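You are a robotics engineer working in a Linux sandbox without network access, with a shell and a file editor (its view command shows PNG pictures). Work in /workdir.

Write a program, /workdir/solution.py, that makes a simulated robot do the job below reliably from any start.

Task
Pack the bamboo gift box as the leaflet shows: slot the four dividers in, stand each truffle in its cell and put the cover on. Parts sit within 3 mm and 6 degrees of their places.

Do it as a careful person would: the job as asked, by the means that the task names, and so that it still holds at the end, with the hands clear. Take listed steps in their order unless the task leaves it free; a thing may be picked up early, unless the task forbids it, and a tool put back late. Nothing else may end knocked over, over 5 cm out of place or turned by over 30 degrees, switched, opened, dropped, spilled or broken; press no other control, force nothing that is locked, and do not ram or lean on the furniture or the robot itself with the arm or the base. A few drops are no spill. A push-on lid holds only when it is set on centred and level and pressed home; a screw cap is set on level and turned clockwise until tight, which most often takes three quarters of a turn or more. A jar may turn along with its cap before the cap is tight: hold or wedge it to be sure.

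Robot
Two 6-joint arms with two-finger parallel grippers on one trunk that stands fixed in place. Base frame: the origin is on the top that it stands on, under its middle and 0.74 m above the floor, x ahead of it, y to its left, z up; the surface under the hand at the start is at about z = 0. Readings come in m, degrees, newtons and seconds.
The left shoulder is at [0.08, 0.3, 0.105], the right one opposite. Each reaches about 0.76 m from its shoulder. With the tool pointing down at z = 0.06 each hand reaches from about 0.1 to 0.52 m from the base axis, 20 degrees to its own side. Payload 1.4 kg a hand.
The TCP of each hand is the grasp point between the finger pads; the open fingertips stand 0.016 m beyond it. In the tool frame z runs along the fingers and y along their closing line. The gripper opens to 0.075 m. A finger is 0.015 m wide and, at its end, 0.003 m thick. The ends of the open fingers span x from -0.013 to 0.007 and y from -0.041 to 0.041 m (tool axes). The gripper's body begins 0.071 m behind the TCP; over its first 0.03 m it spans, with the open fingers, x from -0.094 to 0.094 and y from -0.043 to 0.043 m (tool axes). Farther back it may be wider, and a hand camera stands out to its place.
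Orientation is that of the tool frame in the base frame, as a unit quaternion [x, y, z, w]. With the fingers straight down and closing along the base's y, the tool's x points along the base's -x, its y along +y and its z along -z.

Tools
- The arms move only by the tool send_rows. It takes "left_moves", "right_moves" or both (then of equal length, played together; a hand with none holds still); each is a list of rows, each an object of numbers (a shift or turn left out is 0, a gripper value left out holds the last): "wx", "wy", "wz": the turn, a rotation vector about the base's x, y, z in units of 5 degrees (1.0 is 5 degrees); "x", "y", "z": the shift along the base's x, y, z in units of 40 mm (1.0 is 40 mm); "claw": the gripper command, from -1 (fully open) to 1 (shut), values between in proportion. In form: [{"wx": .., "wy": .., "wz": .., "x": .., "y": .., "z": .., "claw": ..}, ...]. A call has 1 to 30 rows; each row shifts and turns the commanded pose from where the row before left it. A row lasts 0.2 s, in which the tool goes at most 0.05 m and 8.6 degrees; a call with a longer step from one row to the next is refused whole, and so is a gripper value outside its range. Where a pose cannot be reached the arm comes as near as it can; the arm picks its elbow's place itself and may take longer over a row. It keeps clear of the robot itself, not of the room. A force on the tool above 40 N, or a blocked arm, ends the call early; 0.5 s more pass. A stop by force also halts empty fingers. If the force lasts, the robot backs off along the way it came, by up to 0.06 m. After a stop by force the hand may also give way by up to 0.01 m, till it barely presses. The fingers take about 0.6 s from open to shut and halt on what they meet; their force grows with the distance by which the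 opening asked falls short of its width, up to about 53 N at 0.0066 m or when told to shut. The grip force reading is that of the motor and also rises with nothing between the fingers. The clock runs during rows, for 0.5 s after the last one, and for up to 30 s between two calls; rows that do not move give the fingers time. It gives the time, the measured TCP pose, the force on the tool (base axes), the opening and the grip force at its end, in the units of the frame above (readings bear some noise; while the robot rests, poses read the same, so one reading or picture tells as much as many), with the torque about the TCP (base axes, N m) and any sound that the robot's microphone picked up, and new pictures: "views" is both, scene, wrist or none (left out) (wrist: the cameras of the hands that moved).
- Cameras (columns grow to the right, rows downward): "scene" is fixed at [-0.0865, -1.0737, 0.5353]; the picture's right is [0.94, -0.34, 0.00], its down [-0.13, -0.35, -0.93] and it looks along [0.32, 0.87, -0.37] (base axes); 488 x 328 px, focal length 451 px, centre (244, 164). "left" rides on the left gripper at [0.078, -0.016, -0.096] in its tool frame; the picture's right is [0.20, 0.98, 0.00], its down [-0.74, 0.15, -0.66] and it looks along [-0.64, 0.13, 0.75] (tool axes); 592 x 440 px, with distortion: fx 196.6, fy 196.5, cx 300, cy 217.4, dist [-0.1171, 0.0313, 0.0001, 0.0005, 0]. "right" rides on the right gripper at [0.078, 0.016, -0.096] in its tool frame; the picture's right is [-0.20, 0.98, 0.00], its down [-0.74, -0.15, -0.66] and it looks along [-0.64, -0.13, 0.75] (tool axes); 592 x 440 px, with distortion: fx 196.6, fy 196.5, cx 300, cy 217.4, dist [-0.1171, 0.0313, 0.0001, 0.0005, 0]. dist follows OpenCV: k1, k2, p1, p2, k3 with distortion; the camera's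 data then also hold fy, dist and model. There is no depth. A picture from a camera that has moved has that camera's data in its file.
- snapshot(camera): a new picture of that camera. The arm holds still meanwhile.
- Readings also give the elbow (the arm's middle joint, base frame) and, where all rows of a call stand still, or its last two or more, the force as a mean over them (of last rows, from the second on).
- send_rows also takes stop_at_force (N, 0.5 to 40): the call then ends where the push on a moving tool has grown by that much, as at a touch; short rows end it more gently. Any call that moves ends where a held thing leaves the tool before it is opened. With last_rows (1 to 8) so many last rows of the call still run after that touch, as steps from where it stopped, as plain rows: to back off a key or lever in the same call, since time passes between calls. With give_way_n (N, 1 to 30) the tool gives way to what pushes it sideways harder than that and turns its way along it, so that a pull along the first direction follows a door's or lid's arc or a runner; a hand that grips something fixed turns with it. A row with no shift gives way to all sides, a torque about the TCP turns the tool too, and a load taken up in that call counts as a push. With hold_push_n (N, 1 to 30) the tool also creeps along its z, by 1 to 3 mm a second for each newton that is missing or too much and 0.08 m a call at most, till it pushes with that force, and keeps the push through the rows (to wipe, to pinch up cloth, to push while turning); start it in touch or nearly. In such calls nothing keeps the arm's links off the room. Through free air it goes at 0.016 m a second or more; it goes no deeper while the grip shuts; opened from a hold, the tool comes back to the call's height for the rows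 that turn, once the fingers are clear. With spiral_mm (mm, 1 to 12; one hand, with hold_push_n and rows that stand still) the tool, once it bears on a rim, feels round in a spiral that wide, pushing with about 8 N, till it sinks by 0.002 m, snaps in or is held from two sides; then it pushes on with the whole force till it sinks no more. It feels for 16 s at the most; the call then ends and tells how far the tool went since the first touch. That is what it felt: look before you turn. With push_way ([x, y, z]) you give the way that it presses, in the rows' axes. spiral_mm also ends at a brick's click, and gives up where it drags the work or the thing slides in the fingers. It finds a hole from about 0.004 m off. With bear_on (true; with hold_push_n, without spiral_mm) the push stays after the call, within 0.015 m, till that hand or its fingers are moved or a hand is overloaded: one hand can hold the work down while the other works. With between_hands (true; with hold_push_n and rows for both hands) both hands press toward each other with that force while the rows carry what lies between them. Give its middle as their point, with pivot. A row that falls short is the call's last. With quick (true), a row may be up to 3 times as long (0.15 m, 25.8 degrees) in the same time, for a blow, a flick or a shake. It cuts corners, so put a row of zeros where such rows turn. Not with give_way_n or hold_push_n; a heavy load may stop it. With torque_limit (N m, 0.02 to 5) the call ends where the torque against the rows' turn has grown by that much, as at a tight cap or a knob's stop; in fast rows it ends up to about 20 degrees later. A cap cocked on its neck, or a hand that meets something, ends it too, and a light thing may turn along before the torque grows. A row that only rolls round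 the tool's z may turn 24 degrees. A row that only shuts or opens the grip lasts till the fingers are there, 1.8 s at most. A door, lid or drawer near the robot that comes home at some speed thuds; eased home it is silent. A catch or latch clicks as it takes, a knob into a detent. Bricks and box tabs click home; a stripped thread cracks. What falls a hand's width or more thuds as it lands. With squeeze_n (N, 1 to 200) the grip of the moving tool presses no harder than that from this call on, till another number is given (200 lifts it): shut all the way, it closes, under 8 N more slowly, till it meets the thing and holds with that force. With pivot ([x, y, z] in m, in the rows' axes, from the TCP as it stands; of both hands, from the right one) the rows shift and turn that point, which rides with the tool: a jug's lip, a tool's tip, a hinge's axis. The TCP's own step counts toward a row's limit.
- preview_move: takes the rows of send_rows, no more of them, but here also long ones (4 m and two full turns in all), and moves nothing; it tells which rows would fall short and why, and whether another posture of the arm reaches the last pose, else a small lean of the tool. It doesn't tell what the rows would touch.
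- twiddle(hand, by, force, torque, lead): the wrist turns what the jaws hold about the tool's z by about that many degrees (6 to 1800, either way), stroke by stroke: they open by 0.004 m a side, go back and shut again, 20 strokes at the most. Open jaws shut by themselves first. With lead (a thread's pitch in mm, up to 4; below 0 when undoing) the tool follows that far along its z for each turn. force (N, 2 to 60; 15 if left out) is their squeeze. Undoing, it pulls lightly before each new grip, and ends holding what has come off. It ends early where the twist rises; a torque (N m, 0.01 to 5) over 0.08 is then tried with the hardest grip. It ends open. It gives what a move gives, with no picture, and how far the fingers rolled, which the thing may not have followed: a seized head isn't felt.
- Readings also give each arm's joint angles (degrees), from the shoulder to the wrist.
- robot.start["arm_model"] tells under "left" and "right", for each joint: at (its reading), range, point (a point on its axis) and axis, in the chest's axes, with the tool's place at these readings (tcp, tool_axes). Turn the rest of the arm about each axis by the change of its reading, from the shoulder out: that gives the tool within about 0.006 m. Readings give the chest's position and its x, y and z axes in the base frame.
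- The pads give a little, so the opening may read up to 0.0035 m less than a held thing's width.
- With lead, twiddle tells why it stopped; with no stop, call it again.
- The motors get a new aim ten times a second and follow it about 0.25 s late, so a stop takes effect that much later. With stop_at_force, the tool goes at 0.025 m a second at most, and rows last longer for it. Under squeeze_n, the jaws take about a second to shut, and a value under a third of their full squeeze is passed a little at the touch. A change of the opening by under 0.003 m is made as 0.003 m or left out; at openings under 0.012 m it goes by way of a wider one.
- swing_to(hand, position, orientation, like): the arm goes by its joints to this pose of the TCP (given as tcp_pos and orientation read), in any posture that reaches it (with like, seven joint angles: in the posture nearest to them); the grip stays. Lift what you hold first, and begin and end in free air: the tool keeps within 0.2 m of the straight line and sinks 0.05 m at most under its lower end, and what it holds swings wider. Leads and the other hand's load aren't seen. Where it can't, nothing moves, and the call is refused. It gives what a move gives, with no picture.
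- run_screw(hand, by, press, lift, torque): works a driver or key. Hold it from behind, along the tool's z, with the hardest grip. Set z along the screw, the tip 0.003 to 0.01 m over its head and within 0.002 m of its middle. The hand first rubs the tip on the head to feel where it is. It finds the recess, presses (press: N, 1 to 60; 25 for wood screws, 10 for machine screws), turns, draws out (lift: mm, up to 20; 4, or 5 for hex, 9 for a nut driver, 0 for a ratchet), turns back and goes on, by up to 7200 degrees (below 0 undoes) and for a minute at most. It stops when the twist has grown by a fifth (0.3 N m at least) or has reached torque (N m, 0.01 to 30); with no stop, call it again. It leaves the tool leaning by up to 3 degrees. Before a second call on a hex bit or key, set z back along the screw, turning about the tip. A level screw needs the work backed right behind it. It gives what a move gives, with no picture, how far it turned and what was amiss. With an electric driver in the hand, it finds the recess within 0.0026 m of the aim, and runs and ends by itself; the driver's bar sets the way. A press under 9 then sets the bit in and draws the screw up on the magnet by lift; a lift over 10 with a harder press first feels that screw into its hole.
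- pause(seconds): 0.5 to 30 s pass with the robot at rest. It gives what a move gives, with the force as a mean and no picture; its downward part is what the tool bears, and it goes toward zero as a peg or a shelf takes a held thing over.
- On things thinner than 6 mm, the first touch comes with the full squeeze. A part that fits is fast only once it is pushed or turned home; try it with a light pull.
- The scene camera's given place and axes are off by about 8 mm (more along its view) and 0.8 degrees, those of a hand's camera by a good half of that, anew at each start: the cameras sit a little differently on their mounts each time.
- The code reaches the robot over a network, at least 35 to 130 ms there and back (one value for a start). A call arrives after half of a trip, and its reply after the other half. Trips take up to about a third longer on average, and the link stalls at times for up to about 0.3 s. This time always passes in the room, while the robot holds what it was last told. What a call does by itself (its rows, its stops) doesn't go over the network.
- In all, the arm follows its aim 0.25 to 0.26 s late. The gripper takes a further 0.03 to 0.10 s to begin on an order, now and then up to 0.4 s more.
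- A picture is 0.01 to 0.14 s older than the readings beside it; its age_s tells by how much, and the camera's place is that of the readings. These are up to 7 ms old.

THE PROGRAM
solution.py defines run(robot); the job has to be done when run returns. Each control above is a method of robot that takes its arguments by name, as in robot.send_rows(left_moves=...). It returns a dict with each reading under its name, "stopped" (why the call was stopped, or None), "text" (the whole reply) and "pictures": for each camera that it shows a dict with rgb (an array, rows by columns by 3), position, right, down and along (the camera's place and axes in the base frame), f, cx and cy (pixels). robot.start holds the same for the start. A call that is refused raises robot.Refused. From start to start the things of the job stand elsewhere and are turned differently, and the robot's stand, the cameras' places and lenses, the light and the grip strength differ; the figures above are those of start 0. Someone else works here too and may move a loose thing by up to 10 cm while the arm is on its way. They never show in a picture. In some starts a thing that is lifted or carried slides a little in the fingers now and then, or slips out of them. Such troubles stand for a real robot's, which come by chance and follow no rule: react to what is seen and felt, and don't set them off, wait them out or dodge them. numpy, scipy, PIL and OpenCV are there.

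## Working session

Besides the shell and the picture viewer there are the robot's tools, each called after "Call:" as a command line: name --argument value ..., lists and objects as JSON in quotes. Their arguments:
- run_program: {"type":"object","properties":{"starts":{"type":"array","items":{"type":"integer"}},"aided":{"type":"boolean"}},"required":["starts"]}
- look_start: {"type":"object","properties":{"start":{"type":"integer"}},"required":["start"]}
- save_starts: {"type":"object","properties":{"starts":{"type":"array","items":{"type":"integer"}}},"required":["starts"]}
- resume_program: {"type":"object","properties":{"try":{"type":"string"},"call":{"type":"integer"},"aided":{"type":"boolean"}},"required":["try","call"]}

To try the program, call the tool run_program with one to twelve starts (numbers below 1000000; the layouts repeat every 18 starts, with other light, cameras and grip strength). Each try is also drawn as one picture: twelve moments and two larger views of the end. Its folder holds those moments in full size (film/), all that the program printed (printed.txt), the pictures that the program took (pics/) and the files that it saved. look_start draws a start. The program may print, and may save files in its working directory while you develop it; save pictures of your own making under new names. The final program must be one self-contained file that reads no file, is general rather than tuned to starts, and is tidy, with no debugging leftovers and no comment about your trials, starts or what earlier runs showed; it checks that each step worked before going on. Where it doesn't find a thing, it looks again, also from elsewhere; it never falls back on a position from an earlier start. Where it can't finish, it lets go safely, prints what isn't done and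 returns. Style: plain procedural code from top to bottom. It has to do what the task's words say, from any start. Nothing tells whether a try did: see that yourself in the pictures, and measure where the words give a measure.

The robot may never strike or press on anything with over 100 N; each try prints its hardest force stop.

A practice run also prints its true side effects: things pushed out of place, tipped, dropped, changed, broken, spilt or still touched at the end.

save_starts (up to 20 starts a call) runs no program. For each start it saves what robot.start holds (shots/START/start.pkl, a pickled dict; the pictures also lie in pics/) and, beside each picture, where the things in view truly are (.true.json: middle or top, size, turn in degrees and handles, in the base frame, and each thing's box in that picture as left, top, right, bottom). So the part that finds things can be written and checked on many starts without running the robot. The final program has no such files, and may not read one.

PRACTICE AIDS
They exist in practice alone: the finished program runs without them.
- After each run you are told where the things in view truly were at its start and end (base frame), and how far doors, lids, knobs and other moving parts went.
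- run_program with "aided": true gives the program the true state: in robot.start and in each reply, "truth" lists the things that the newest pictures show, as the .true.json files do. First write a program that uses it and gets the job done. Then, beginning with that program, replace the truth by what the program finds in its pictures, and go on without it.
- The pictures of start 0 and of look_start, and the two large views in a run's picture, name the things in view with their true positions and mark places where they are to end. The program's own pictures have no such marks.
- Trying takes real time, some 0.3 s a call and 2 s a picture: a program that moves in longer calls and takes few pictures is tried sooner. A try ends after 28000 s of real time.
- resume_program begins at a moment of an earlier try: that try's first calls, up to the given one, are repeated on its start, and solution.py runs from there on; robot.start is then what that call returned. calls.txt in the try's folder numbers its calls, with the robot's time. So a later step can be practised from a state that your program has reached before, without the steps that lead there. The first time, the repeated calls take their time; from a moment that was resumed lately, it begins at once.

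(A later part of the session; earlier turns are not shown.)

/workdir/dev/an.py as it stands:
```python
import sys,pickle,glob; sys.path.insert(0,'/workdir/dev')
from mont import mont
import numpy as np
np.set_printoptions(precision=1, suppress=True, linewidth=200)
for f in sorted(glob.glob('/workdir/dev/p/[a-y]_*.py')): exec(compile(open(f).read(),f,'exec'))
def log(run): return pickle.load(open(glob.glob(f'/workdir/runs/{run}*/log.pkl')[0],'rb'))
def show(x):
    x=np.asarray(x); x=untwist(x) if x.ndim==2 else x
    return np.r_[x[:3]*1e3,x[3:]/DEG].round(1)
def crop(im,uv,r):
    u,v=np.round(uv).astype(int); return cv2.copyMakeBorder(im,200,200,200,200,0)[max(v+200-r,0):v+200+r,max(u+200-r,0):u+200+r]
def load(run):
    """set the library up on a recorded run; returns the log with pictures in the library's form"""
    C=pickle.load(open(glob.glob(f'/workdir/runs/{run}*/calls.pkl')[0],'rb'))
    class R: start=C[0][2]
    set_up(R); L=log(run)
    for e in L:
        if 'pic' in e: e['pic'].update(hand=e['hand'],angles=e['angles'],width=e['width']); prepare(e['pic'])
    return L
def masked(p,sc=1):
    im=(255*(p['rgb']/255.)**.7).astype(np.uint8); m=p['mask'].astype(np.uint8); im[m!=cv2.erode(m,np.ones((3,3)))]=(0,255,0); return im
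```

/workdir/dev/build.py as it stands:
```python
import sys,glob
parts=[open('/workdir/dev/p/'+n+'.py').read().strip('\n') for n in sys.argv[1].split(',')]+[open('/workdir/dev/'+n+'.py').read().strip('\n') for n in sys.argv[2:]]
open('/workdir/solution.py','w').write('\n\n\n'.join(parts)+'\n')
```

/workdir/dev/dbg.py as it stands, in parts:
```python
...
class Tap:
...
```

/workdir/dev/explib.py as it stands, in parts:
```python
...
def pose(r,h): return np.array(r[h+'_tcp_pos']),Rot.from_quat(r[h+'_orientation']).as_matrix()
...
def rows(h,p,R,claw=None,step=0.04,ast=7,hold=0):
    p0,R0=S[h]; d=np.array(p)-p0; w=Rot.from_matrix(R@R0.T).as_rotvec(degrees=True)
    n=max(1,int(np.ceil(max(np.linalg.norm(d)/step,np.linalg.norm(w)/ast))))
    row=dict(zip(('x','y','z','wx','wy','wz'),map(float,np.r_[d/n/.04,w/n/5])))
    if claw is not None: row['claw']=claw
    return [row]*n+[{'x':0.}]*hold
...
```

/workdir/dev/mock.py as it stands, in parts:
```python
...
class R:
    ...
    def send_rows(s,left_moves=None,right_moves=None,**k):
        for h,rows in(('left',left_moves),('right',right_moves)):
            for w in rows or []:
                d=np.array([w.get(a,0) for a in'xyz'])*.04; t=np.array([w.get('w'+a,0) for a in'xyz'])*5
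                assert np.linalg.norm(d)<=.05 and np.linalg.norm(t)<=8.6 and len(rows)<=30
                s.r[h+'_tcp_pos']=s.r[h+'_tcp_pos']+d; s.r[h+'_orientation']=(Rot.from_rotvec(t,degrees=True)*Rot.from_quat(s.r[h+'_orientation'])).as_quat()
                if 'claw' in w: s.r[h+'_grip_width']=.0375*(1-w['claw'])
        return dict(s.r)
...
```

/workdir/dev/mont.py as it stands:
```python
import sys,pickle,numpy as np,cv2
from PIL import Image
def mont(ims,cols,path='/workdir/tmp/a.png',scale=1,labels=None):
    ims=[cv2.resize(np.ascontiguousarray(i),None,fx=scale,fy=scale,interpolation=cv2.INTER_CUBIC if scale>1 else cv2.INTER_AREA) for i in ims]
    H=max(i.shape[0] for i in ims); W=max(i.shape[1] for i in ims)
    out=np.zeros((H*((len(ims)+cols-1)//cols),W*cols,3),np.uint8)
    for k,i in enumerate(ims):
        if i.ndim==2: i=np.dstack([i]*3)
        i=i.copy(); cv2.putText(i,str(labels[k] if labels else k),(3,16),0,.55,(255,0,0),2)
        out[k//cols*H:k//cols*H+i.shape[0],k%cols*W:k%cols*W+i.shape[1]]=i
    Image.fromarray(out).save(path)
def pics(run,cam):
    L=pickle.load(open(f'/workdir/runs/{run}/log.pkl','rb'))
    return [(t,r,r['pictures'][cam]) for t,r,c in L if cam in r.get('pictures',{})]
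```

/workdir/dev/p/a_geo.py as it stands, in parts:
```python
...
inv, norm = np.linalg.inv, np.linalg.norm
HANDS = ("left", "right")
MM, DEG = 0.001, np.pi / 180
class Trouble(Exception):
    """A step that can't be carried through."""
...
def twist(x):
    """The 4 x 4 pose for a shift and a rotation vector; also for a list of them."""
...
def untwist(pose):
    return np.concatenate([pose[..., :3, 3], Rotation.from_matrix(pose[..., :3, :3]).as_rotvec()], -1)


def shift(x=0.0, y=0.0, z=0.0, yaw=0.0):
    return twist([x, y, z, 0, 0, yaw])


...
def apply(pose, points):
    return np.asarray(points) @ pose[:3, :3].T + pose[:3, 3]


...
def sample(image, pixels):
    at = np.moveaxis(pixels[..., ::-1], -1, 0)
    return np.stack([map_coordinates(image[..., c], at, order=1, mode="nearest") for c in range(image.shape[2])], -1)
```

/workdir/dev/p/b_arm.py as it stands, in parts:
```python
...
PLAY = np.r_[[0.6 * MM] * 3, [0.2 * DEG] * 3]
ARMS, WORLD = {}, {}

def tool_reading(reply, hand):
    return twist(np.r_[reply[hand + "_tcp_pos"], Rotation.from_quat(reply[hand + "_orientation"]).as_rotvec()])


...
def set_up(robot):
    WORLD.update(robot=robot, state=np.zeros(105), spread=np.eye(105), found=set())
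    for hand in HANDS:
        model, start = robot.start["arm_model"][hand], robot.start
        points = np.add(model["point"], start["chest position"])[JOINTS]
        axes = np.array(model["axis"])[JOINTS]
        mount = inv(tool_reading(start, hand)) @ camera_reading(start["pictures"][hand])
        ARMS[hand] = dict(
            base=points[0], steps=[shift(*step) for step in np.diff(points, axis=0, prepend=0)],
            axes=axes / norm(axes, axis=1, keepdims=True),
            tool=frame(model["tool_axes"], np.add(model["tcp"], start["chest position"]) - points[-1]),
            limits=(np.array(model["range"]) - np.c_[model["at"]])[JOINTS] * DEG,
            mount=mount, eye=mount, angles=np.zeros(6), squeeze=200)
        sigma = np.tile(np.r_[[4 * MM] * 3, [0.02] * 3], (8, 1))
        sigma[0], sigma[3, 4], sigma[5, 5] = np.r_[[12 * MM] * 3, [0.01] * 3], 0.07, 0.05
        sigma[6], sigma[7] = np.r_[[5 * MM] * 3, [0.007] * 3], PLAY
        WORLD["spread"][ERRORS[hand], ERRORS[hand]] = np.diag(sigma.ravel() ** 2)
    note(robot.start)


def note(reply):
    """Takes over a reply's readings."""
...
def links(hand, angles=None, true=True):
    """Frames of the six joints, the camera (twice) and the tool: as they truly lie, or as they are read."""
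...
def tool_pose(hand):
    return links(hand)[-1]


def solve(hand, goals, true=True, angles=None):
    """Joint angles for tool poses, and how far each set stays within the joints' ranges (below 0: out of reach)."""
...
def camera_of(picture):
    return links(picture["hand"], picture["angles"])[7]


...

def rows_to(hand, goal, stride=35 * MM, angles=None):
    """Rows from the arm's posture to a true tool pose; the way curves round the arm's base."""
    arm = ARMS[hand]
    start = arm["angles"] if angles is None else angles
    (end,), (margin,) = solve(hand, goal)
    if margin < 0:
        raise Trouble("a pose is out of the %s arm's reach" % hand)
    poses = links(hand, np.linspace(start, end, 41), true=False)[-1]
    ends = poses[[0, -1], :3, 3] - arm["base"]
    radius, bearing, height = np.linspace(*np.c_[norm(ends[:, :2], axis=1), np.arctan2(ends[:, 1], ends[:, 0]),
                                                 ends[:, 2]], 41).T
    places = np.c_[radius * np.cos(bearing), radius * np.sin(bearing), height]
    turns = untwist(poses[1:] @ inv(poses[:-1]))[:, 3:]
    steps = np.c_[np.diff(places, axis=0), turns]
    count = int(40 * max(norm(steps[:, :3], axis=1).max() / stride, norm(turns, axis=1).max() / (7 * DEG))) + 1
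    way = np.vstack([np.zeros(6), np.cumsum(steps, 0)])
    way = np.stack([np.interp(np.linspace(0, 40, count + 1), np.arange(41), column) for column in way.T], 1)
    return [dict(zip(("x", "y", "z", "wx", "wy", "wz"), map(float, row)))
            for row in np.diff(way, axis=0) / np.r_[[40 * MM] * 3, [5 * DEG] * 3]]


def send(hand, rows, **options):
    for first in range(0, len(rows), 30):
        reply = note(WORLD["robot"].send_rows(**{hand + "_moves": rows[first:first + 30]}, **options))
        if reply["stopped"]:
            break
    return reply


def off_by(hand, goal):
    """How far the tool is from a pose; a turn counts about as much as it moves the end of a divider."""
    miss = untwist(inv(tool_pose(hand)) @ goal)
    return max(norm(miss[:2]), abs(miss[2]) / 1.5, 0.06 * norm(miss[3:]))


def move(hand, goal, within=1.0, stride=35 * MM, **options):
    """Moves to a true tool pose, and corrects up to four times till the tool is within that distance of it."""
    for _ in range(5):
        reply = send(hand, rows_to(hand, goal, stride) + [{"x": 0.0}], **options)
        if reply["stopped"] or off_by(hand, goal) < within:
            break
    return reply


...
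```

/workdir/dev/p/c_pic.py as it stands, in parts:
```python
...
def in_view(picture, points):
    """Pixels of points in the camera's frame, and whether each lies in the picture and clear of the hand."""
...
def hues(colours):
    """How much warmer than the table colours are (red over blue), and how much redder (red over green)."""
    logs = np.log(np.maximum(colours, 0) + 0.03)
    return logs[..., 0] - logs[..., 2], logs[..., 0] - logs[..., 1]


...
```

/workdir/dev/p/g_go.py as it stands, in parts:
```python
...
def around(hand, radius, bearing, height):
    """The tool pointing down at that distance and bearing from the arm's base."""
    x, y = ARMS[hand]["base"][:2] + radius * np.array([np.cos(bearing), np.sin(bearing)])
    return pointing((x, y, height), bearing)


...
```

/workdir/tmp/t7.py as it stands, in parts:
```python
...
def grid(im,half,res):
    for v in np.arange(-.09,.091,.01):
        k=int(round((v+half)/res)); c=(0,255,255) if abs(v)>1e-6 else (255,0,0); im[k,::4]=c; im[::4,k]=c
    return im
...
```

```bash
cd /workdir; grep -n -B12 -A32 'grip 0.0023' runs/009_start22/trace.txt | head -48 | cut -c1-170; python - <<'E'
exec(open('dev/an.py').read())
L=load('009_start22')
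print([(i,e['tag'][:9]) for i,e in enumerate(L) if 13<i<34])
k=[i for i,e in enumerate(L) if e['tag'].startswith('run')]; print(k)
mont([L[i]['pic']['rgb'][:260,120:480] for i in(k[6]-1,k[6],k[7],k[7]+1,k[8]-4,k[8]-2,k[8]-1,k[8],k[8]+1)],3,scale=1.4)
E
```

```text
60-t83.4 c71 rise left x1 to [306.4  55.3  90. ] miss [ 2.1  0.1 -2.9 -0.2  0.1  0.2] F[1.1, -0.4, -1.0] w15.2  
61-   track n14 pic28 sup 0.82 innov [ 0.1  0.5  0.5 -0.1 -0.   0. ]
62->>> [([0.323, 0.081, 0.013], -89.0, 0), ([0.322, 0.057, 0.017], -179.0, 0), ([0.264, 0.319, 0.021], -94.0, 0), ([0.3, 0.317, 0.021], -94.0, 180), ([0.336, 0.314, 0.021
63-t86.4 c73 travel left x1 to [266.4 318.  120. ] miss [ 1.3  2.8 -1.4  0.1  0.3  0.2] F[2.9, -1.1, 1.0] w15.2  
64-   track n6 pic29 sup 0.97 innov [ 1.1 -2.9  0.4 -0.2 -0.1  0.3]
65-t89.8 c75 travel left x1 to [248.9 314.4  90. ] miss [ 0.9 -4.5  3.   0.6 -0.5 -1.5] F[2.1, 0.5, 1.0] w15.2  
66-t92.2 c77 close_in left x1 to [248.9 314.4  56. ] miss [ 0.8 -0.2  1.1  0.1 -0.2 -0. ] F[0.9, 0.4, 1.9] w21.1  
67-   track n6 pic30 sup 0.93 innov [ 0.4 -3.1 -0.2 -0.2 -0.1  0.1]
68-t93.4 c79 close_in left x1 to [249.7 314.5  56. ] miss [ 0.   0.3  0.3 -0.1  0.2  0.2] F[-0.6, 1.3, 2.9] w21.1  
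69-   track n6 pic31 sup 0.93 innov [-0.4 -1.8 -0.4 -0.1 -0.  -0.1]
70-t94.8 c81 close_in left x1 to [250.  314.3  34. ] miss [-0.8 -0.1 -0.6  0.3  0.1  0. ] F[-0.8, -0.3, 2.0] w21.1  
71-   track n6 pic32 sup 0.89 innov [ 0.1 -1.2 -0.2 -0.  -0.1 -0.1]
72:>>> grip 0.0023
73->>> held [ 6.3  0.9 -2.8 -0.1  0.1  0.1]
74-t97.8 c85 rise left x1 to [251.1 313.   90. ] miss [ 2.2  3.1 -1.7 -0.6  0.2  0.4] F[0.1, -0.4, -2.2] w2.3  
75-t101.2 c87 travel left x1 to [306.2 105.8  90. ] miss [-1.3  4.7  3.4 -0.2  0.3  0.7] F[-4.5, 2.2, -2.0] w2.3  
76-   track n14 pic35 sup 0.78 innov [-0.9  0.  -0.3 -0.1  0.1 -0.1]
77-t103.7 c90 close_in left x2 to [306.  105.7  70. ] miss [ 0.2 -0.8 -0.7  0.2 -0.1 -0.2] F[-4.0, 2.8, -0.9] w2.3  
78-   track n14 pic36 sup 0.78 innov [ 0.1 -0.6 -0.4 -0.2 -0.   0. ]
79-t104.9 c92 close_in left x1 to [306.1 105.4  57. ] miss [ 0.6 -0.2  0.1 -0.   0.2 -0.3] F[0.7, -0.2, 1.3] w2.3  
80-   track n14 pic37 sup 0.79 innov [ 0.  -0.6 -0.1 -0.2 -0.1 -0. ]
81-t107.1 c95 close_in left x2 to [306.1 105.3  57. ] miss [-0.4 -0.2 -0.9  0.   0.1 -0.3] F[3.0, -1.8, 1.1] w2.3  
82-   track n14 pic38 sup 0.79 innov [-0.7 -0.9  0.2 -0.3 -0.  -0. ]
83-t112.5 c101 close_in left x5 to [305.9 105.3  50.5] miss [-0.4 -0.5 -0.8 -0.1 -0.2 -0. ] F[-1.1, -0.5, 0.7] w2.3  
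84-   track n14 pic39 sup 0.77 innov [ 1.   1.  -0.  -0.1 -0.1  0.1]
85-t114.7 c104 close_in left x2 to [306.1 105.5  50.5] miss [ 0.5  0.  -0.2  0.1  0.2 -0.3] F[-1.1, 0.7, 0.4] w2.3  
86-   track n14 pic40 sup 0.78 innov [ 0.2  1.  -0.2 -0.  -0.   0.1]
87-t116.9 c107 close_in left x2 to [306.1 105.8  50.5] miss [-0.4  0.2 -0.6  0.1  0.  -0.2] F[1.6, -1.0, 1.0] w2.3  
88-   track n14 pic41 sup 0.77 innov [-0.2  0.1 -0.2 -0.1 -0.   0.1]
89-t118.4 c109 run left x1 to [305.9 105.8  43. ] miss [-1.5 -0.9  3.   0.5 -0.4 -0.2] F[0.1, 0.4, 3.3] w2.3  
90-   track n14 pic42 sup 0.78 innov [ 0.3 -0.5 -0.5 -0.1 -0.  -0. ]
91-t120.0 c111 run left x1 to [305.9 105.7  36. ] miss [-1.5 -1.   1.4 -0.5 -0.2 -0.1] F[1.1, -0.4, 8.6] w2.3  
92-   track n14 pic43 sup 0.76 innov [ 0.2  0.1 -0.9 -0.1 -0.   0. ]
93-t121.7 c113 run left x1 to [305.8 105.7  30. ] miss [-2.   0.1  6.1 -0.2 -0.6 -0.2] F[-0.3, 3.2, 20.3] w2.3  
94-   track n14 pic44 sup 0.74 innov [-0.7 -0.3 -2.3  0.   0.1 -0.2]
95-t124.7 c117 rise left x1 to [307.3 104.5  90. ] miss [ 1.7  0.9 -4.1 -0.3  0.2  0.2] F[1.4, -0.1, -2.5] w15.2  
96-   track n15 pic46 sup 0.78 innov [-0.4 -0.4  0.6 -0.2 -0.1 -0.1]
97->>> [([0.323, 0.081, 0.013], -89.0, 0), ([0.322, 0.057, 0.017], -179.0, 0), ([0.322, 0.106, 0.017], -179.0, 0), ([0.304, 0.316, 0.021], -94.0, 180), ([0.34, 0.314, 0.0
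98-t127.4 c119 travel left x1 to [268.5 318.1 120. ] miss [ 0.5 -0.7 -1.   0.1  0.5  1.2] F[3.5, 0.3, 0.7] w15.2  
99-   track n5 pic47 sup 0.97 innov [ 0.1 -4.1  0.3 -0.3 -0.  -0.1]
100-t130.7 c121 travel left x1 to [287.3 311.9  90. ] miss [-2.2 -3.7  1.9  0.4 -0.3 -1.3] F[2.9, 0.1, 0.8] w15.2  
101-t134.1 c124 close_in left x2 to [287.3 311.9  56. ] miss [ 0.4  0.6 -0.5  0.1 -0.2  0.5] F[-1.6, 0.2, 0.6] w21.5  
102-   track n5 pic48 sup 0.91 innov [ 0.8 -3.9 -0.2 -0.3 -0.1  0.1]
103-t135.2 c126 close_in left x1 to [288.6 311.7  56. ] miss [ 0.4 -0.2 -0.3 -0.1  0.2  0.2] F[-3.7, 0.2, -1.8] w21.5  
104-   track n5 pic49 sup 0.89 innov [-0.3 -2.7 -0.2 -0.2 -0.  -0.2]
105-t138.7 c130 close_in left x3 to [289.2 311.4  34. ] miss [ 0.2  0.5 -1.  -0.2  0.3 -0.1] F[2.2, 0.6, 0.4] w21.5  
106-   track n5 pic50 sup 0.84 innov [-0.4 -1.6  0.2 -0.1 -0.1 -0.1]
107:>>> grip 0.0023
[(14, 'locate<vi'), (15, 'locate<cl'), (16, 'locate<cl'), (17, 'locate<cl'), (18, 'run<<modu'), (19, 'run<<modu'), (20, 'locate<ru'), (21, 'locate<cl'), (22, 'locate<cl'), (23, 'locate<cl'), (24, 'locate<ru'), (25, 'locate<ru'), (26, 'locate<ru'), (27, 'run<<modu'), (28, 'locate<ru'), (29, 'locate<vi'), (30, 'locate<cl'), (31, 'locate<cl'), (32, 'locate<cl'), (33, 'run<<modu')]
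[18, 19, 27, 33, 34, 45, 51, 52, 65, 71, 72, 80]
```

View /workdir/tmp/a.png

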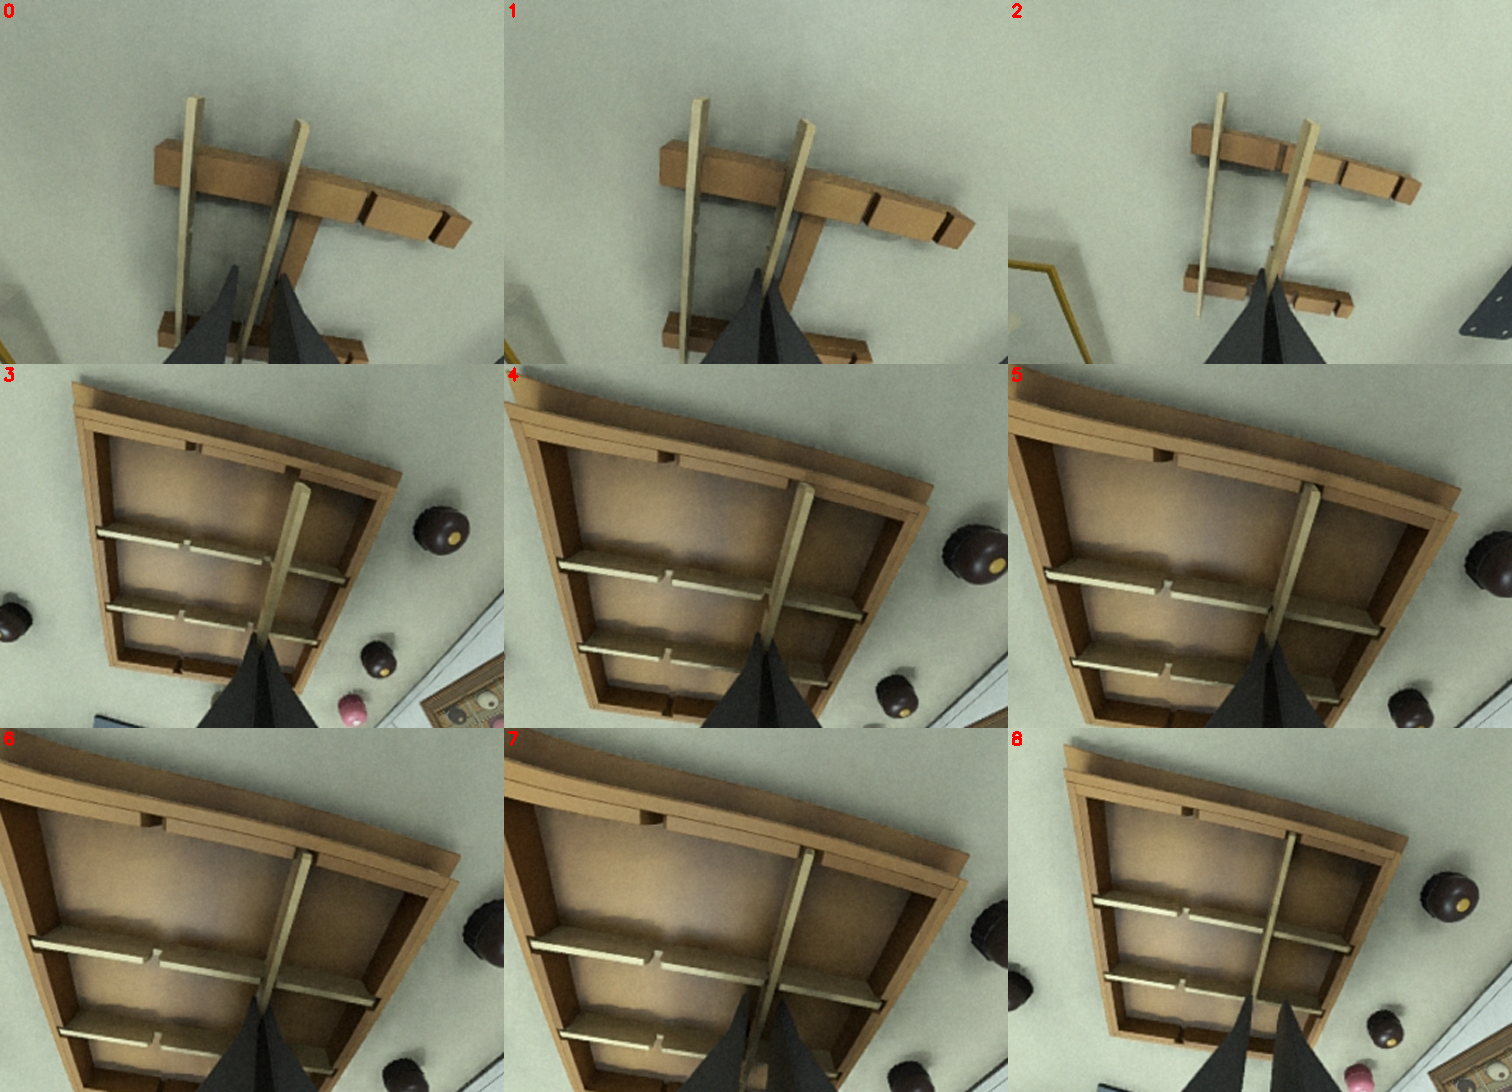

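```bash
cd /workdir; cat > tmp/fr.py <<'E'
exec(open('dev/an.py').read())
import matplotlib; matplotlib.use('Agg'); import matplotlib.pyplot as plt
fig,ax=plt.subplots(3,6,figsize=(17,8))
for row,(run,h) in enumerate([('009_start22','left'),('008','right'),('008','left')]):
    C=pickle.load(open(glob.glob(f'/workdir/runs/{run}*/calls.pkl')[0],'rb'))
    class R: start=C[0][2]
    set_up(R); cmd=tool_reading(R.start,h); qc=ARMS[h]['angles'].copy(); qm=qc.copy(); D=[]
    for n,k,r in C[1:]:
        if n!='send_rows' or h+'_moves' not in k: continue
        q0=qc.copy(); m0=qm.copy(); last=np.zeros(6)
        for w in k[h+'_moves']:
            d=np.array([w.get(a,0) for a in'xyz'])*.04; t=np.array([w.get('w'+a,0) for a in'xyz'])*5*DEG
            cmd=shift(*(cmd[:3,3]+d))@twist(np.r_[0,0,0,t])@shift(*-cmd[:3,3])@cmd
            q=solve(h,cmd,False,qc)[0][0]; last=np.where(abs(q-qc)>1e-4,q-qc,last); qc=q
        note(r); qm=ARMS[h]['angles'].copy()
        D.append([qc-q0,qm-m0,qc-qm,last,qm])
    D=np.array(D)/DEG
    for j in range(6):
        ax[row,j].scatter(np.arcsinh(D[:,1,j]*5),D[:,2,j],c=np.arange(len(D)),s=9); ax[row,j].grid(); ax[row,j].set_title(f'{run} {h} J{j+1}',fontsize=8)
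plt.tight_layout(); plt.savefig('tmp/a.png',dpi=85)
E
python tmp/fr.py
```

```text
Traceback (most recent call last):
  File "/workdir/tmp/fr.py", line 2, in <module>
    import matplotlib; matplotlib.use('Agg'); import matplotlib.pyplot as plt
    ^^^^^^^^^^^^^^^^^
ModuleNotFoundError: No module named 'matplotlib'
```

View /workdir/tmp/a.png

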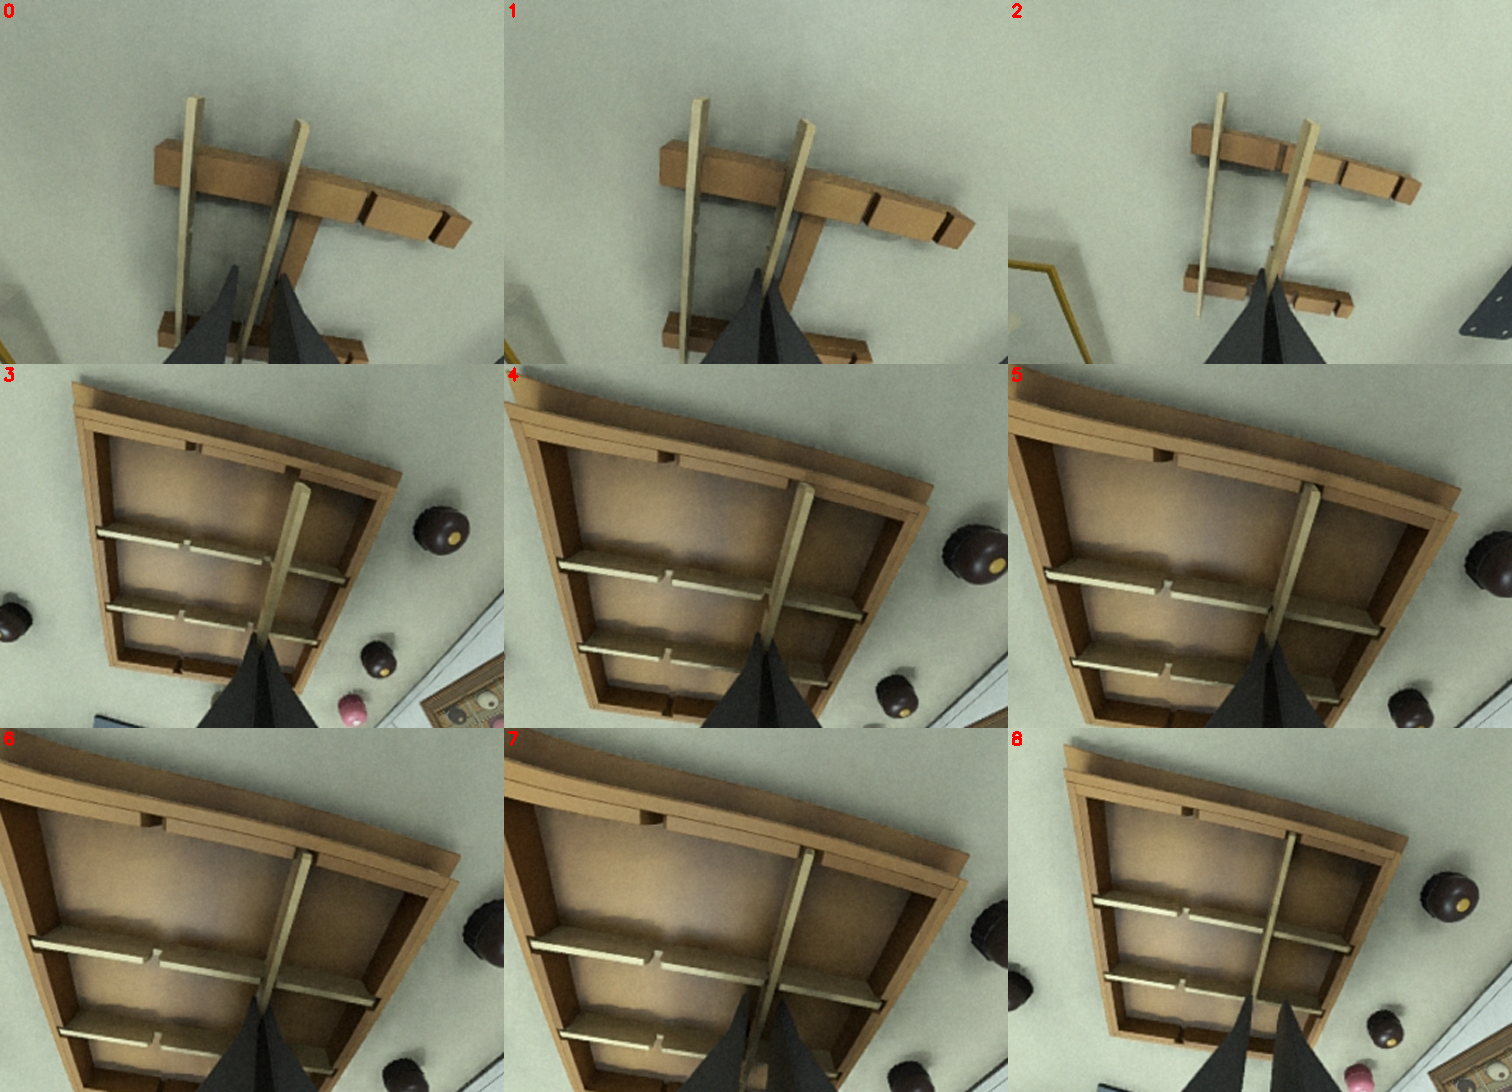

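```bash
cd /workdir; cat >> dev/an.py <<'E'
def scatter(x,y,c=None,W=240,H=200,xr=None,yr=None,t=''):
    im=np.full((H,W,3),255,np.uint8); xr=xr or (min(x),max(x)); yr=yr or (min(y),max(y))
    f=lambda a,b:(int((a-xr[0])/(xr[1]-xr[0])*(W-10)+5),int(H-5-(b-yr[0])/(yr[1]-yr[0])*(H-10)))
    cv2.line(im,f(xr[0],0),f(xr[1],0),(150,)*3); cv2.line(im,f(0,yr[0]),f(0,yr[1]),(150,)*3); im[0]=im[:,0]=0
    for i,(a,b) in enumerate(zip(x,y)): k=i/len(x) if c is None else c[i]; cv2.circle(im,f(a,b),2,(int(255*k),0,int(255*(1-k))),-1)
    cv2.putText(im,t+' y%.2f..%.2f'%yr,(30,12),0,.4,(0,0,0)); return im
E
sed -i '/matplotlib/d; s/^fig,ax=.*/I=[]/; s/        ax\[row,j\].*/        I.append(scatter(np.arcsinh(D[:,1,j]*5),D[:,2,j],xr=(-7,7),t=f"J{j+1}"))/; s/^plt.tight.*/mont(I,6)/' tmp/fr.py; python tmp/fr.py
```

```text
(no output)
```

View /workdir/tmp/a.png

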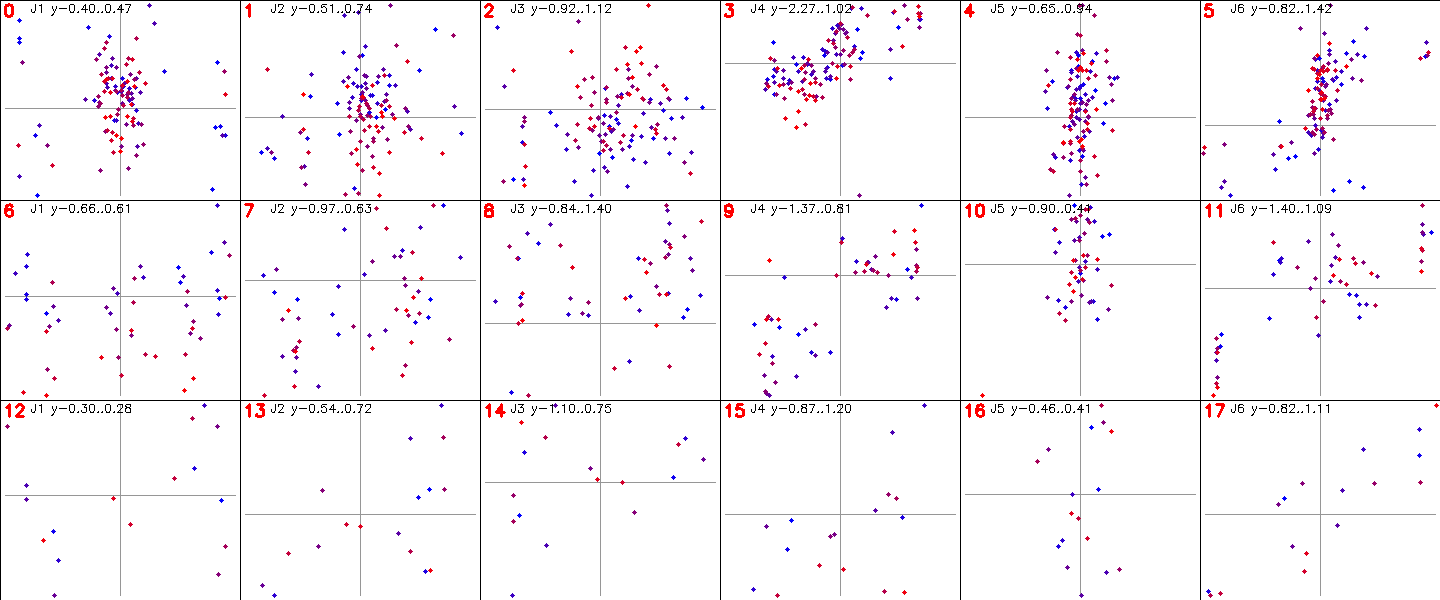

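```bash
cd /workdir; cat > tmp/fr.py <<'E'
exec(open('dev/an.py').read())
I=[]
run,h='009_start22','left'
C=pickle.load(open(glob.glob(f'/workdir/runs/{run}*/calls.pkl')[0],'rb'))
class R: start=C[0][2]
set_up(R); cmd=tool_reading(R.start,h); qc=ARMS[h]['angles'].copy(); qm=qc.copy(); D=[]; X=[]
for n,k,r in C[1:]:
    if n!='send_rows' or h+'_moves' not in k: continue
    q0=qc.copy(); m0=qm.copy(); last=np.zeros(6)
    for w in k[h+'_moves']:
        d=np.array([w.get(a,0) for a in'xyz'])*.04; t=np.array([w.get('w'+a,0) for a in'xyz'])*5*DEG
        cmd=shift(*(cmd[:3,3]+d))@twist(np.r_[0,0,0,t])@shift(*-cmd[:3,3])@cmd
        q=solve(h,cmd,False,qc)[0][0]; last=np.where(abs(q-qc)>1e-4,q-qc,last); qc=q
    note(r); qm=ARMS[h]['angles'].copy()
    D.append([qc-q0,qm-m0,qc-qm,last,qm]); X.append(np.r_[r['time_s'],(cmd-tool_reading(r,h))[:3,3]*1e3,r[h+'_wrist_force']])
D=np.array(D)/DEG; X=np.array(X)
for j in range(6): I.append(scatter(np.clip(D[:,0,j],-1,1),np.clip(D[:,1,j],-1,1),t=f'dq vs dcmd'))
for j in range(6): I.append(scatter(D[:,4,j],D[:,2,j],t=f'off vs q'))
for j in range(6): I.append(scatter(X[:,0],D[:,2,j],t=f'off vs t'))
mont(I,6)
np.set_printoptions(precision=2)
for i in range(42,60): print(X[i,0],D[i,0],D[i,1],X[i,1:].round(1))
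E
python tmp/fr.py
```

```text
102.7 [-0.65  0.63  4.69 -5.04 -0.14 -1.42] [-0.81  0.38  5.25 -4.64 -0.06 -1.73] [ 1.7 -0.7 -0.6 -0.4 -0.4  1.4]
103.7 [ 0.18  0.33 -0.67 -0.2  -0.04  0.29] [ 0.16  0.49 -0.72 -0.12  0.1   0.04] [ 1.6 -1.5  0.2 -4.   2.8 -0.9]
104.9 [ 0.08  0.36  2.35 -3.06 -0.13  0.43] [ 0.04  0.41  2.27 -3.17 -0.09  0.04] [ 0.8 -1.6  0.2  0.7 -0.2  1.3]
106.2 [ 0.03 -0.08  0.08  0.15 -0.16  0.39] [-0.09  0.02 -0.01 -0.17 -0.03  0.02] [-1.3 -1.8  0.6 -3.3  2.3 -1.1]
107.1 [ 0.14 -0.04  0.03  0.26 -0.07  0.3 ] [ 0.23 -0.14  0.36 -0.06  0.04  0.12] [-0.9 -1.9  1.5  3.  -1.8  1.1]
108.4 [ 0.03  0.26  0.88 -1.15 -0.16  0.29] [ 0.05  0.09  0.72 -0.49  0.06  0.05] [ 0.3 -3.6 -0.1  2.  -0.2  0.7]
109.3 [-0.06  0.27  0.07 -0.58 -0.27  0.2 ] [ 0.04  0.27  0.07 -0.73 -0.13  0.73] [-0.2 -2.7 -0.  -0.5  1.   1.3]
110.4 [-0.1   0.   -0.01  0.16 -0.15 -0.53] [-0.19  0.08 -0.    0.01 -0.49 -0.06] [-0.4 -1.7  0.3 -1.6  1.6  0.6]
111.3 [ 0.1  -0.08 -0.01  0.15  0.34 -0.47] [ 0.17 -0.15  0.14 -0.08  0.07 -0.06] [ 0.1 -0.2  0.4  0.7 -0.1  1.1]
112.5 [-0.07  0.07 -0.14  0.23  0.27 -0.41] [-0.19  0.06  0.09  0.08  0.1  -0.54] [ 0.5 -0.8  1.2 -1.1 -0.5  0.7]
113.7 [-0.02 -0.08 -0.09  0.05  0.44  0.16] [-0.04  0.03 -0.35  0.06  0.03 -0.16] [ 0.1  0.5  0.7 -4.6  2.3 -0.8]
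114.7 [-0.06  0.02  0.08  0.11  0.38  0.2 ] [0.03 0.07 0.02 0.04 0.6  0.01] [-0.5  0.5  0.8 -1.1  0.7  0.4]
115.9 [-0.08 -0.09  0.23 -0.   -0.23  0.22] [-0.05  0.    0.04 -0.01 -0.16  0.07] [-1.3  0.9  0.6  1.2 -1.1  1.3]
116.9 [-0.07 -0.08  0.12  0.09 -0.1   0.12] [ 0.09 -0.04  0.18  0.02  0.04  0.08] [-0.9  1.2  1.2  1.6 -1.   1. ]
118.4 [-0.08  0.32  1.19 -1.65 -0.25  0.2 ] [ 0.02  0.37  0.54 -0.41 -0.07  0.02] [ 0.7  0.1 -1.5  0.1  0.4  3.3]
120.0 [-0.11  0.46  1.73 -2.88 -0.29  0.18] [-0.31 -0.01  2.08 -2.84 -0.74 -0.29] [ 1.9 -1.  -2.8  1.1 -0.4  8.6]
121.7 [ 0.27  0.96  0.52 -1.38  0.59  0.41] [ 0.14  0.62 -0.35  0.3   0.04  0.14] [ 3.8 -1.4 -8.7 -0.3  3.2 20.3]
123.1 [0. 0. 0. 0. 0. 0.] [ 0.09  0.72  0.69 -1.95  0.66  0.65] [ 0.2 -0.2 -1.2  1.4  0.9  1.7]
```

View /workdir/tmp/a.png

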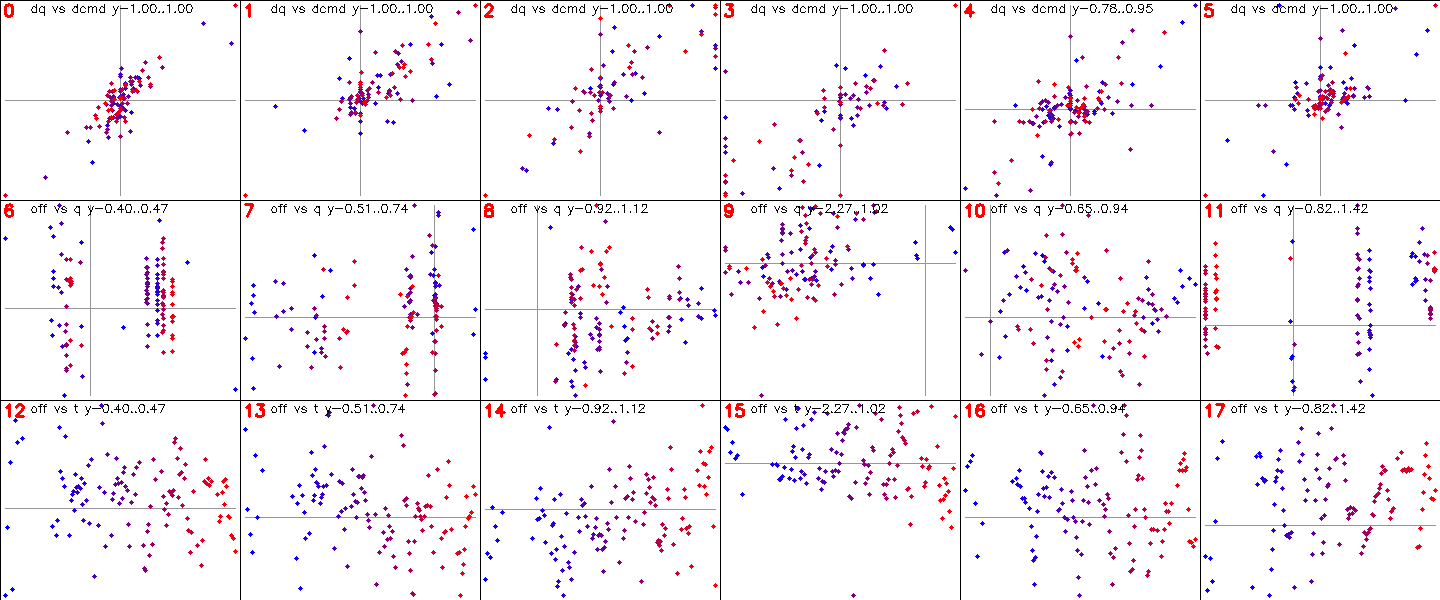

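```bash
cd /workdir/dev; python - <<'E'
s=open('p/b_arm.py').read()
a=s.index('def rows_to'); b=s.index('def off_by')
s=s[:a]+'''def way_to(hand, start, end, stride):
    """Tool poses from one posture to another, as they are read; the way curves round the arm's base."""
    poses, base = links(hand, np.linspace(start, end, 41), true=False)[-1], ARMS[hand]["base"]
    x, y, z = (poses[[0, -1], :3, 3] - base).T
    radius, bearing, height = np.linspace(*np.c_[np.hypot(x, y), np.arctan2(y, x), z], 41).T
    places = base + np.c_[radius * np.cos(bearing), radius * np.sin(bearing), height]
    steps = np.c_[norm(np.diff(places, axis=0), axis=1) / stride,
                  norm(untwist(poses[1:] @ inv(poses[:-1]))[:, 3:], axis=1) / (6 * DEG)]
    shares = np.linspace(0, 1, int(40 * steps.max()) + 2)[1:]
    poses = links(hand, start + np.outer(shares, end - start), true=False)[-1]
    poses[:, :3, 3] = np.transpose([np.interp(shares * 40, np.arange(41), column) for column in places.T])
    return poses


def rows_along(poses):
    steps = np.c_[np.diff(poses[:, :3, 3], axis=0) / (40 * MM), untwist(poses[1:] @ inv(poses[:-1]))[:, 3:] / (5 * DEG)]
    return [dict(zip(("x", "y", "z", "wx", "wy", "wz"), map(float, step))) for step in steps]


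def send(hand, rows, **options):
    for first in range(0, len(rows), 30):
        reply = note(WORLD["robot"].send_rows(**{hand + "_moves": rows[first:first + 30]}, **options))
        if reply["stopped"]:
            break
    return reply


def step_to(hand, goal, stride, **options):
    """One pass toward a true tool pose. Each joint is led on by as much as its friction holds it back."""
    arm = ARMS[hand]
    (end,), (margin,) = solve(hand, goal)
    if margin < 0:
        raise Trouble("a pose is out of the %s arm's reach" % hand)
    lead = arm["sag"] + FRICTION * np.tanh((end - arm["angles"]) / (0.2 * DEG))
    poses = way_to(hand, arm["angles"] + lead, end + lead, stride)
    aim = links(hand, arm["aim"], true=False)[-1]
    if norm(arm["aim"] - arm["angles"] - lead) > 2.2 * DEG:
        poses = np.concatenate([way_to(hand, arm["aim"], arm["angles"] + lead, 20 * MM), poses])
    reply = send(hand, rows_along(np.concatenate([[aim], poses])) + [{"x": 0.0}], **options)
    if reply["stopped"] or "out of reach" in reply["text"]:
        arm["aim"] = arm["angles"] + arm["sag"]
    else:
        arm["aim"] = end + lead
        arm["sag"] = arm["sag"] + GAIN[0] * np.clip(end - arm["angles"], -0.5 * DEG, 0.5 * DEG)
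    return reply


'''+s[b:]
s=s.replace('''reply = send(hand, rows_to(hand, goal, stride) + [{"x": 0.0}], **options)''','reply = step_to(hand, goal, stride, **options)')
s=s.replace("angles=np.zeros(6), squeeze=200)","angles=np.zeros(6), aim=np.zeros(6), sag=np.zeros(6))")
s=s.replace("ARMS, WORLD = {}, {}","FRICTION = np.array([0.05, 0.1, 0.1, 0.5, 0.3, 0.5]) * DEG\nGAIN=[.3]\nARMS, WORLD = {}, {}")
open('p/b_arm.py','w').write(s)
E
cat > e6.py <<'E'
def run(robot):
    set_up(Tap(robot)); rng=np.random.default_rng(0); D=[]
    F0=FRICTION.copy()
    try:
      for rep in range(3):
        for name,f,g,st in[('plain',0,1,.015),('lead',1,.3,.015),('lead.6',1,.6,.015),('slow',1,.3,.004)]:
            FRICTION[:]=F0*f; GAIN[0]=g
            for h in HANDS:
                P=around(h,rng.uniform(.25,.38),rng.uniform(-.1,.1),.075)@shift(yaw=rng.uniform(-1.5,1.5))
                move(h,shift(z=.04)@P)
                for kind,z in[('down',.02),('fix',.02),('fix2',.02),('fix3',.02),('small',.013),('small',.007),('small',0),('up',.015)]:
                    q0=ARMS[h]['angles'].copy(); move(h,shift(z=z)@P,stride=st)
                    D.append((name,kind,h,untwist(inv(tool_pose(h))@shift(z=z)@P),q0,ARMS[h]['angles'].copy(),ARMS[h]['aim'].copy()))
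    finally: pickle.dump(D,open('d.pkl','wb'))
E
python build.py a_geo,b_arm,c_pic,d_track,e_find,g_go dbg e6; python mock.py | tail -4
```

```text
(no output)
```

Call:
run_program --starts '[23]' --aided true

```text
start 23: the program ran to its end; ended at 295 s after 216 calls; force stops 0; side effects: none; picture: runs/010_start23/film.png
truly, at the start (base frame, m): 
truly, at the end (base frame, m):
```

```bash
cd /workdir; cat > tmp/ab.py <<'E'
import pickle,glob,numpy as np
np.set_printoptions(precision=2,suppress=True,linewidth=200)
D=pickle.load(open(sorted(glob.glob('runs/*/d.pkl'))[-1],'rb'))
for n in dict.fromkeys(d[0] for d in D):
    print(n,end=': ')
    for k in dict.fromkeys(d[1] for d in D):
        E=np.array([d[3] for d in D if d[0]==n and d[1]==k]); f=lambda a:np.sqrt((a**2).sum(1).mean())
        print(k,'%.1f/%.1f/%.2f'%(f(E[:,:2])*1e3,f(E[:,2:3])*1e3,f(E[:,3:])*57.3),end='  ')
    print()
for h in('left','right'):
  for j in range(6):
    A=np.array([((d[5]-d[4])[j],(d[6]-d[5])[j]) for d in D if d[2]==h])*57.3
    print(h,j,*['%.2f+-%.2f(%d)'%(A[m,1].mean(),A[m,1].std(),m.sum()) if m.any() else '-' for m in(A[:,0]<-.7,(A[:,0]<-.2)&(A[:,0]>-.7),(A[:,0]>.2)&(A[:,0]<.7),A[:,0]>.7)])
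E
python tmp/ab.py
```

```text
plain: down 2.7/1.3/0.52  fix 1.1/0.5/0.39  fix2 0.9/0.5/0.37  fix3 1.2/1.0/0.34  small 0.7/0.9/0.29  up 2.6/3.4/0.49  
lead: down 1.0/1.6/0.39  fix 0.6/0.9/0.24  fix2 1.0/0.7/0.28  fix3 1.0/0.7/0.28  small 0.8/0.6/0.32  up 0.9/1.5/0.25  
lead.6: down 1.0/0.8/0.20  fix 0.9/0.7/0.16  fix2 0.8/0.5/0.23  fix3 0.6/0.2/0.19  small 0.5/0.8/0.20  up 0.8/1.2/0.33  
slow: down 0.5/0.5/0.31  fix 0.7/0.3/0.19  fix2 0.6/0.3/0.20  fix3 0.6/0.3/0.22  small 0.7/0.6/0.25  up 1.1/1.0/0.31  
left 0 - 0.06+-0.06(6) 0.00+-0.07(6) -
left 1 - 0.04+-0.37(13) 0.25+-0.21(20) -
left 2 -0.53+-0.29(12) -0.09+-0.40(4) 0.05+-0.37(9) -0.10+-0.32(47)
left 3 -0.38+-0.25(47) -0.42+-0.28(12) 0.37+-0.18(6) 0.58+-0.18(12)
left 4 - - 0.17+-0.27(2) -
left 5 -0.55+-0.05(2) -0.46+-0.12(6) 0.21+-0.25(9) -
right 0 - 0.07+-0.10(6) -0.04+-0.10(8) -
right 1 -0.15+-0.00(1) -0.35+-0.22(11) -0.14+-0.16(23) -
right 2 0.25+-0.20(12) 0.46+-0.33(9) 0.53+-0.25(10) 0.55+-0.26(47)
right 3 -0.77+-0.21(49) -0.63+-0.24(9) 0.12+-0.07(2) 0.31+-0.17(12)
right 4 - -0.24+-0.17(3) 0.28+-0.02(2) 0.11+-0.00(1)
right 5 - -0.26+-0.18(8) 0.63+-0.19(12) -
```

```bash
cd /workdir; sed -i '/^GAIN=/d; s/GAIN\[0\]/0.5/' dev/p/b_arm.py; python - <<'E'
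exec(open('dev/an.py').read())
np.set_printoptions(precision=2)
for run in('008','009_start22'):
    L=load(run); C=pickle.load(open(glob.glob(f'runs/{run}*/calls.pkl')[0],'rb')); T=[t for t in C[0][2]['truth'] if 'truffle' in t['name']]
    off=0
    if run!='008': WORLD['state']=L[-1]['state']; off=np.r_[WORLD['state'][96:98]-[.323,.081],0]
    R={}
    for e in L:
        p=e['pic']; cam=e['cam'] if run=='008' else camera_of(p)
        for t in T:
            c=np.array(t['centre'])+off; d=c-cam[:3,3]
            if t['tilt'] or norm(d)>.28 or norm(d[:2])>-d[2]*.8: continue
            a=np.arange(12)*np.pi/6; ring=np.c_[np.cos(a),np.sin(a),a*0]
            uv,ok=in_view(p,apply(inv(cam),np.vstack([c+[0,0,.013],c+ring*.008+[0,0,.009],c+ring*.028])))
            if not ok.all(): continue
            s=sample(p['image'],uv); f=lambda x:np.r_[x.mean(-1),hues(x)]
            R.setdefault((t['name'][:5],c[2]>.017),[]).append(np.r_[f(np.median(s[1:13],0)),f(np.median(s[13:],0))])
    for k,v in R.items(): print(run,k,len(v),'body',np.percentile(v,[10,50,90],axis=0)[:,:3].T.ravel(),'bg',np.percentile(v,[10,50,90],axis=0)[:,3:].T.ravel())
E
```

```text
008 ('dark ', np.False_) 10 body [0.22 0.25 0.39 0.15 0.19 0.26 0.15 0.2  0.24] bg [ 0.81  0.91  1.12 -0.    0.01  0.02 -0.    0.    0.01]
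008 ('white', np.False_) 15 body [0.91 1.1  1.24 0.02 0.06 0.11 0.01 0.02 0.03] bg [ 0.81  0.93  1.11 -0.    0.01  0.07 -0.    0.    0.02]
008 ('dark ', np.True_) 7 body [0.24 0.26 0.29 0.19 0.22 0.26 0.19 0.21 0.25] bg [ 0.51  0.6   0.71 -0.28 -0.27 -0.26 -0.11 -0.11 -0.09]
008 ('pink ', np.True_) 5 body [0.67 0.81 0.98 0.21 0.23 0.24 0.43 0.45 0.46] bg [ 0.41  0.55  0.74 -0.28 -0.28 -0.25 -0.11 -0.1  -0.09]
009_start22 ('dark ', np.False_) 5 body [0.26 0.28 0.33 0.09 0.14 0.21 0.14 0.15 0.19] bg [ 0.9   0.91  1.03 -0.03 -0.    0.   -0.02 -0.01 -0.  ]
009_start22 ('white', np.False_) 5 body [0.99 1.12 1.17 0.05 0.05 0.08 0.02 0.03 0.04] bg [ 0.92  0.94  1.01 -0.    0.    0.01 -0.01 -0.    0.  ]
009_start22 ('white', np.True_) 6 body [0.79 1.02 1.13 0.02 0.08 0.09 0.01 0.02 0.04] bg [ 0.42  0.64  0.73 -0.28 -0.26 -0.25 -0.12 -0.11 -0.09]
```

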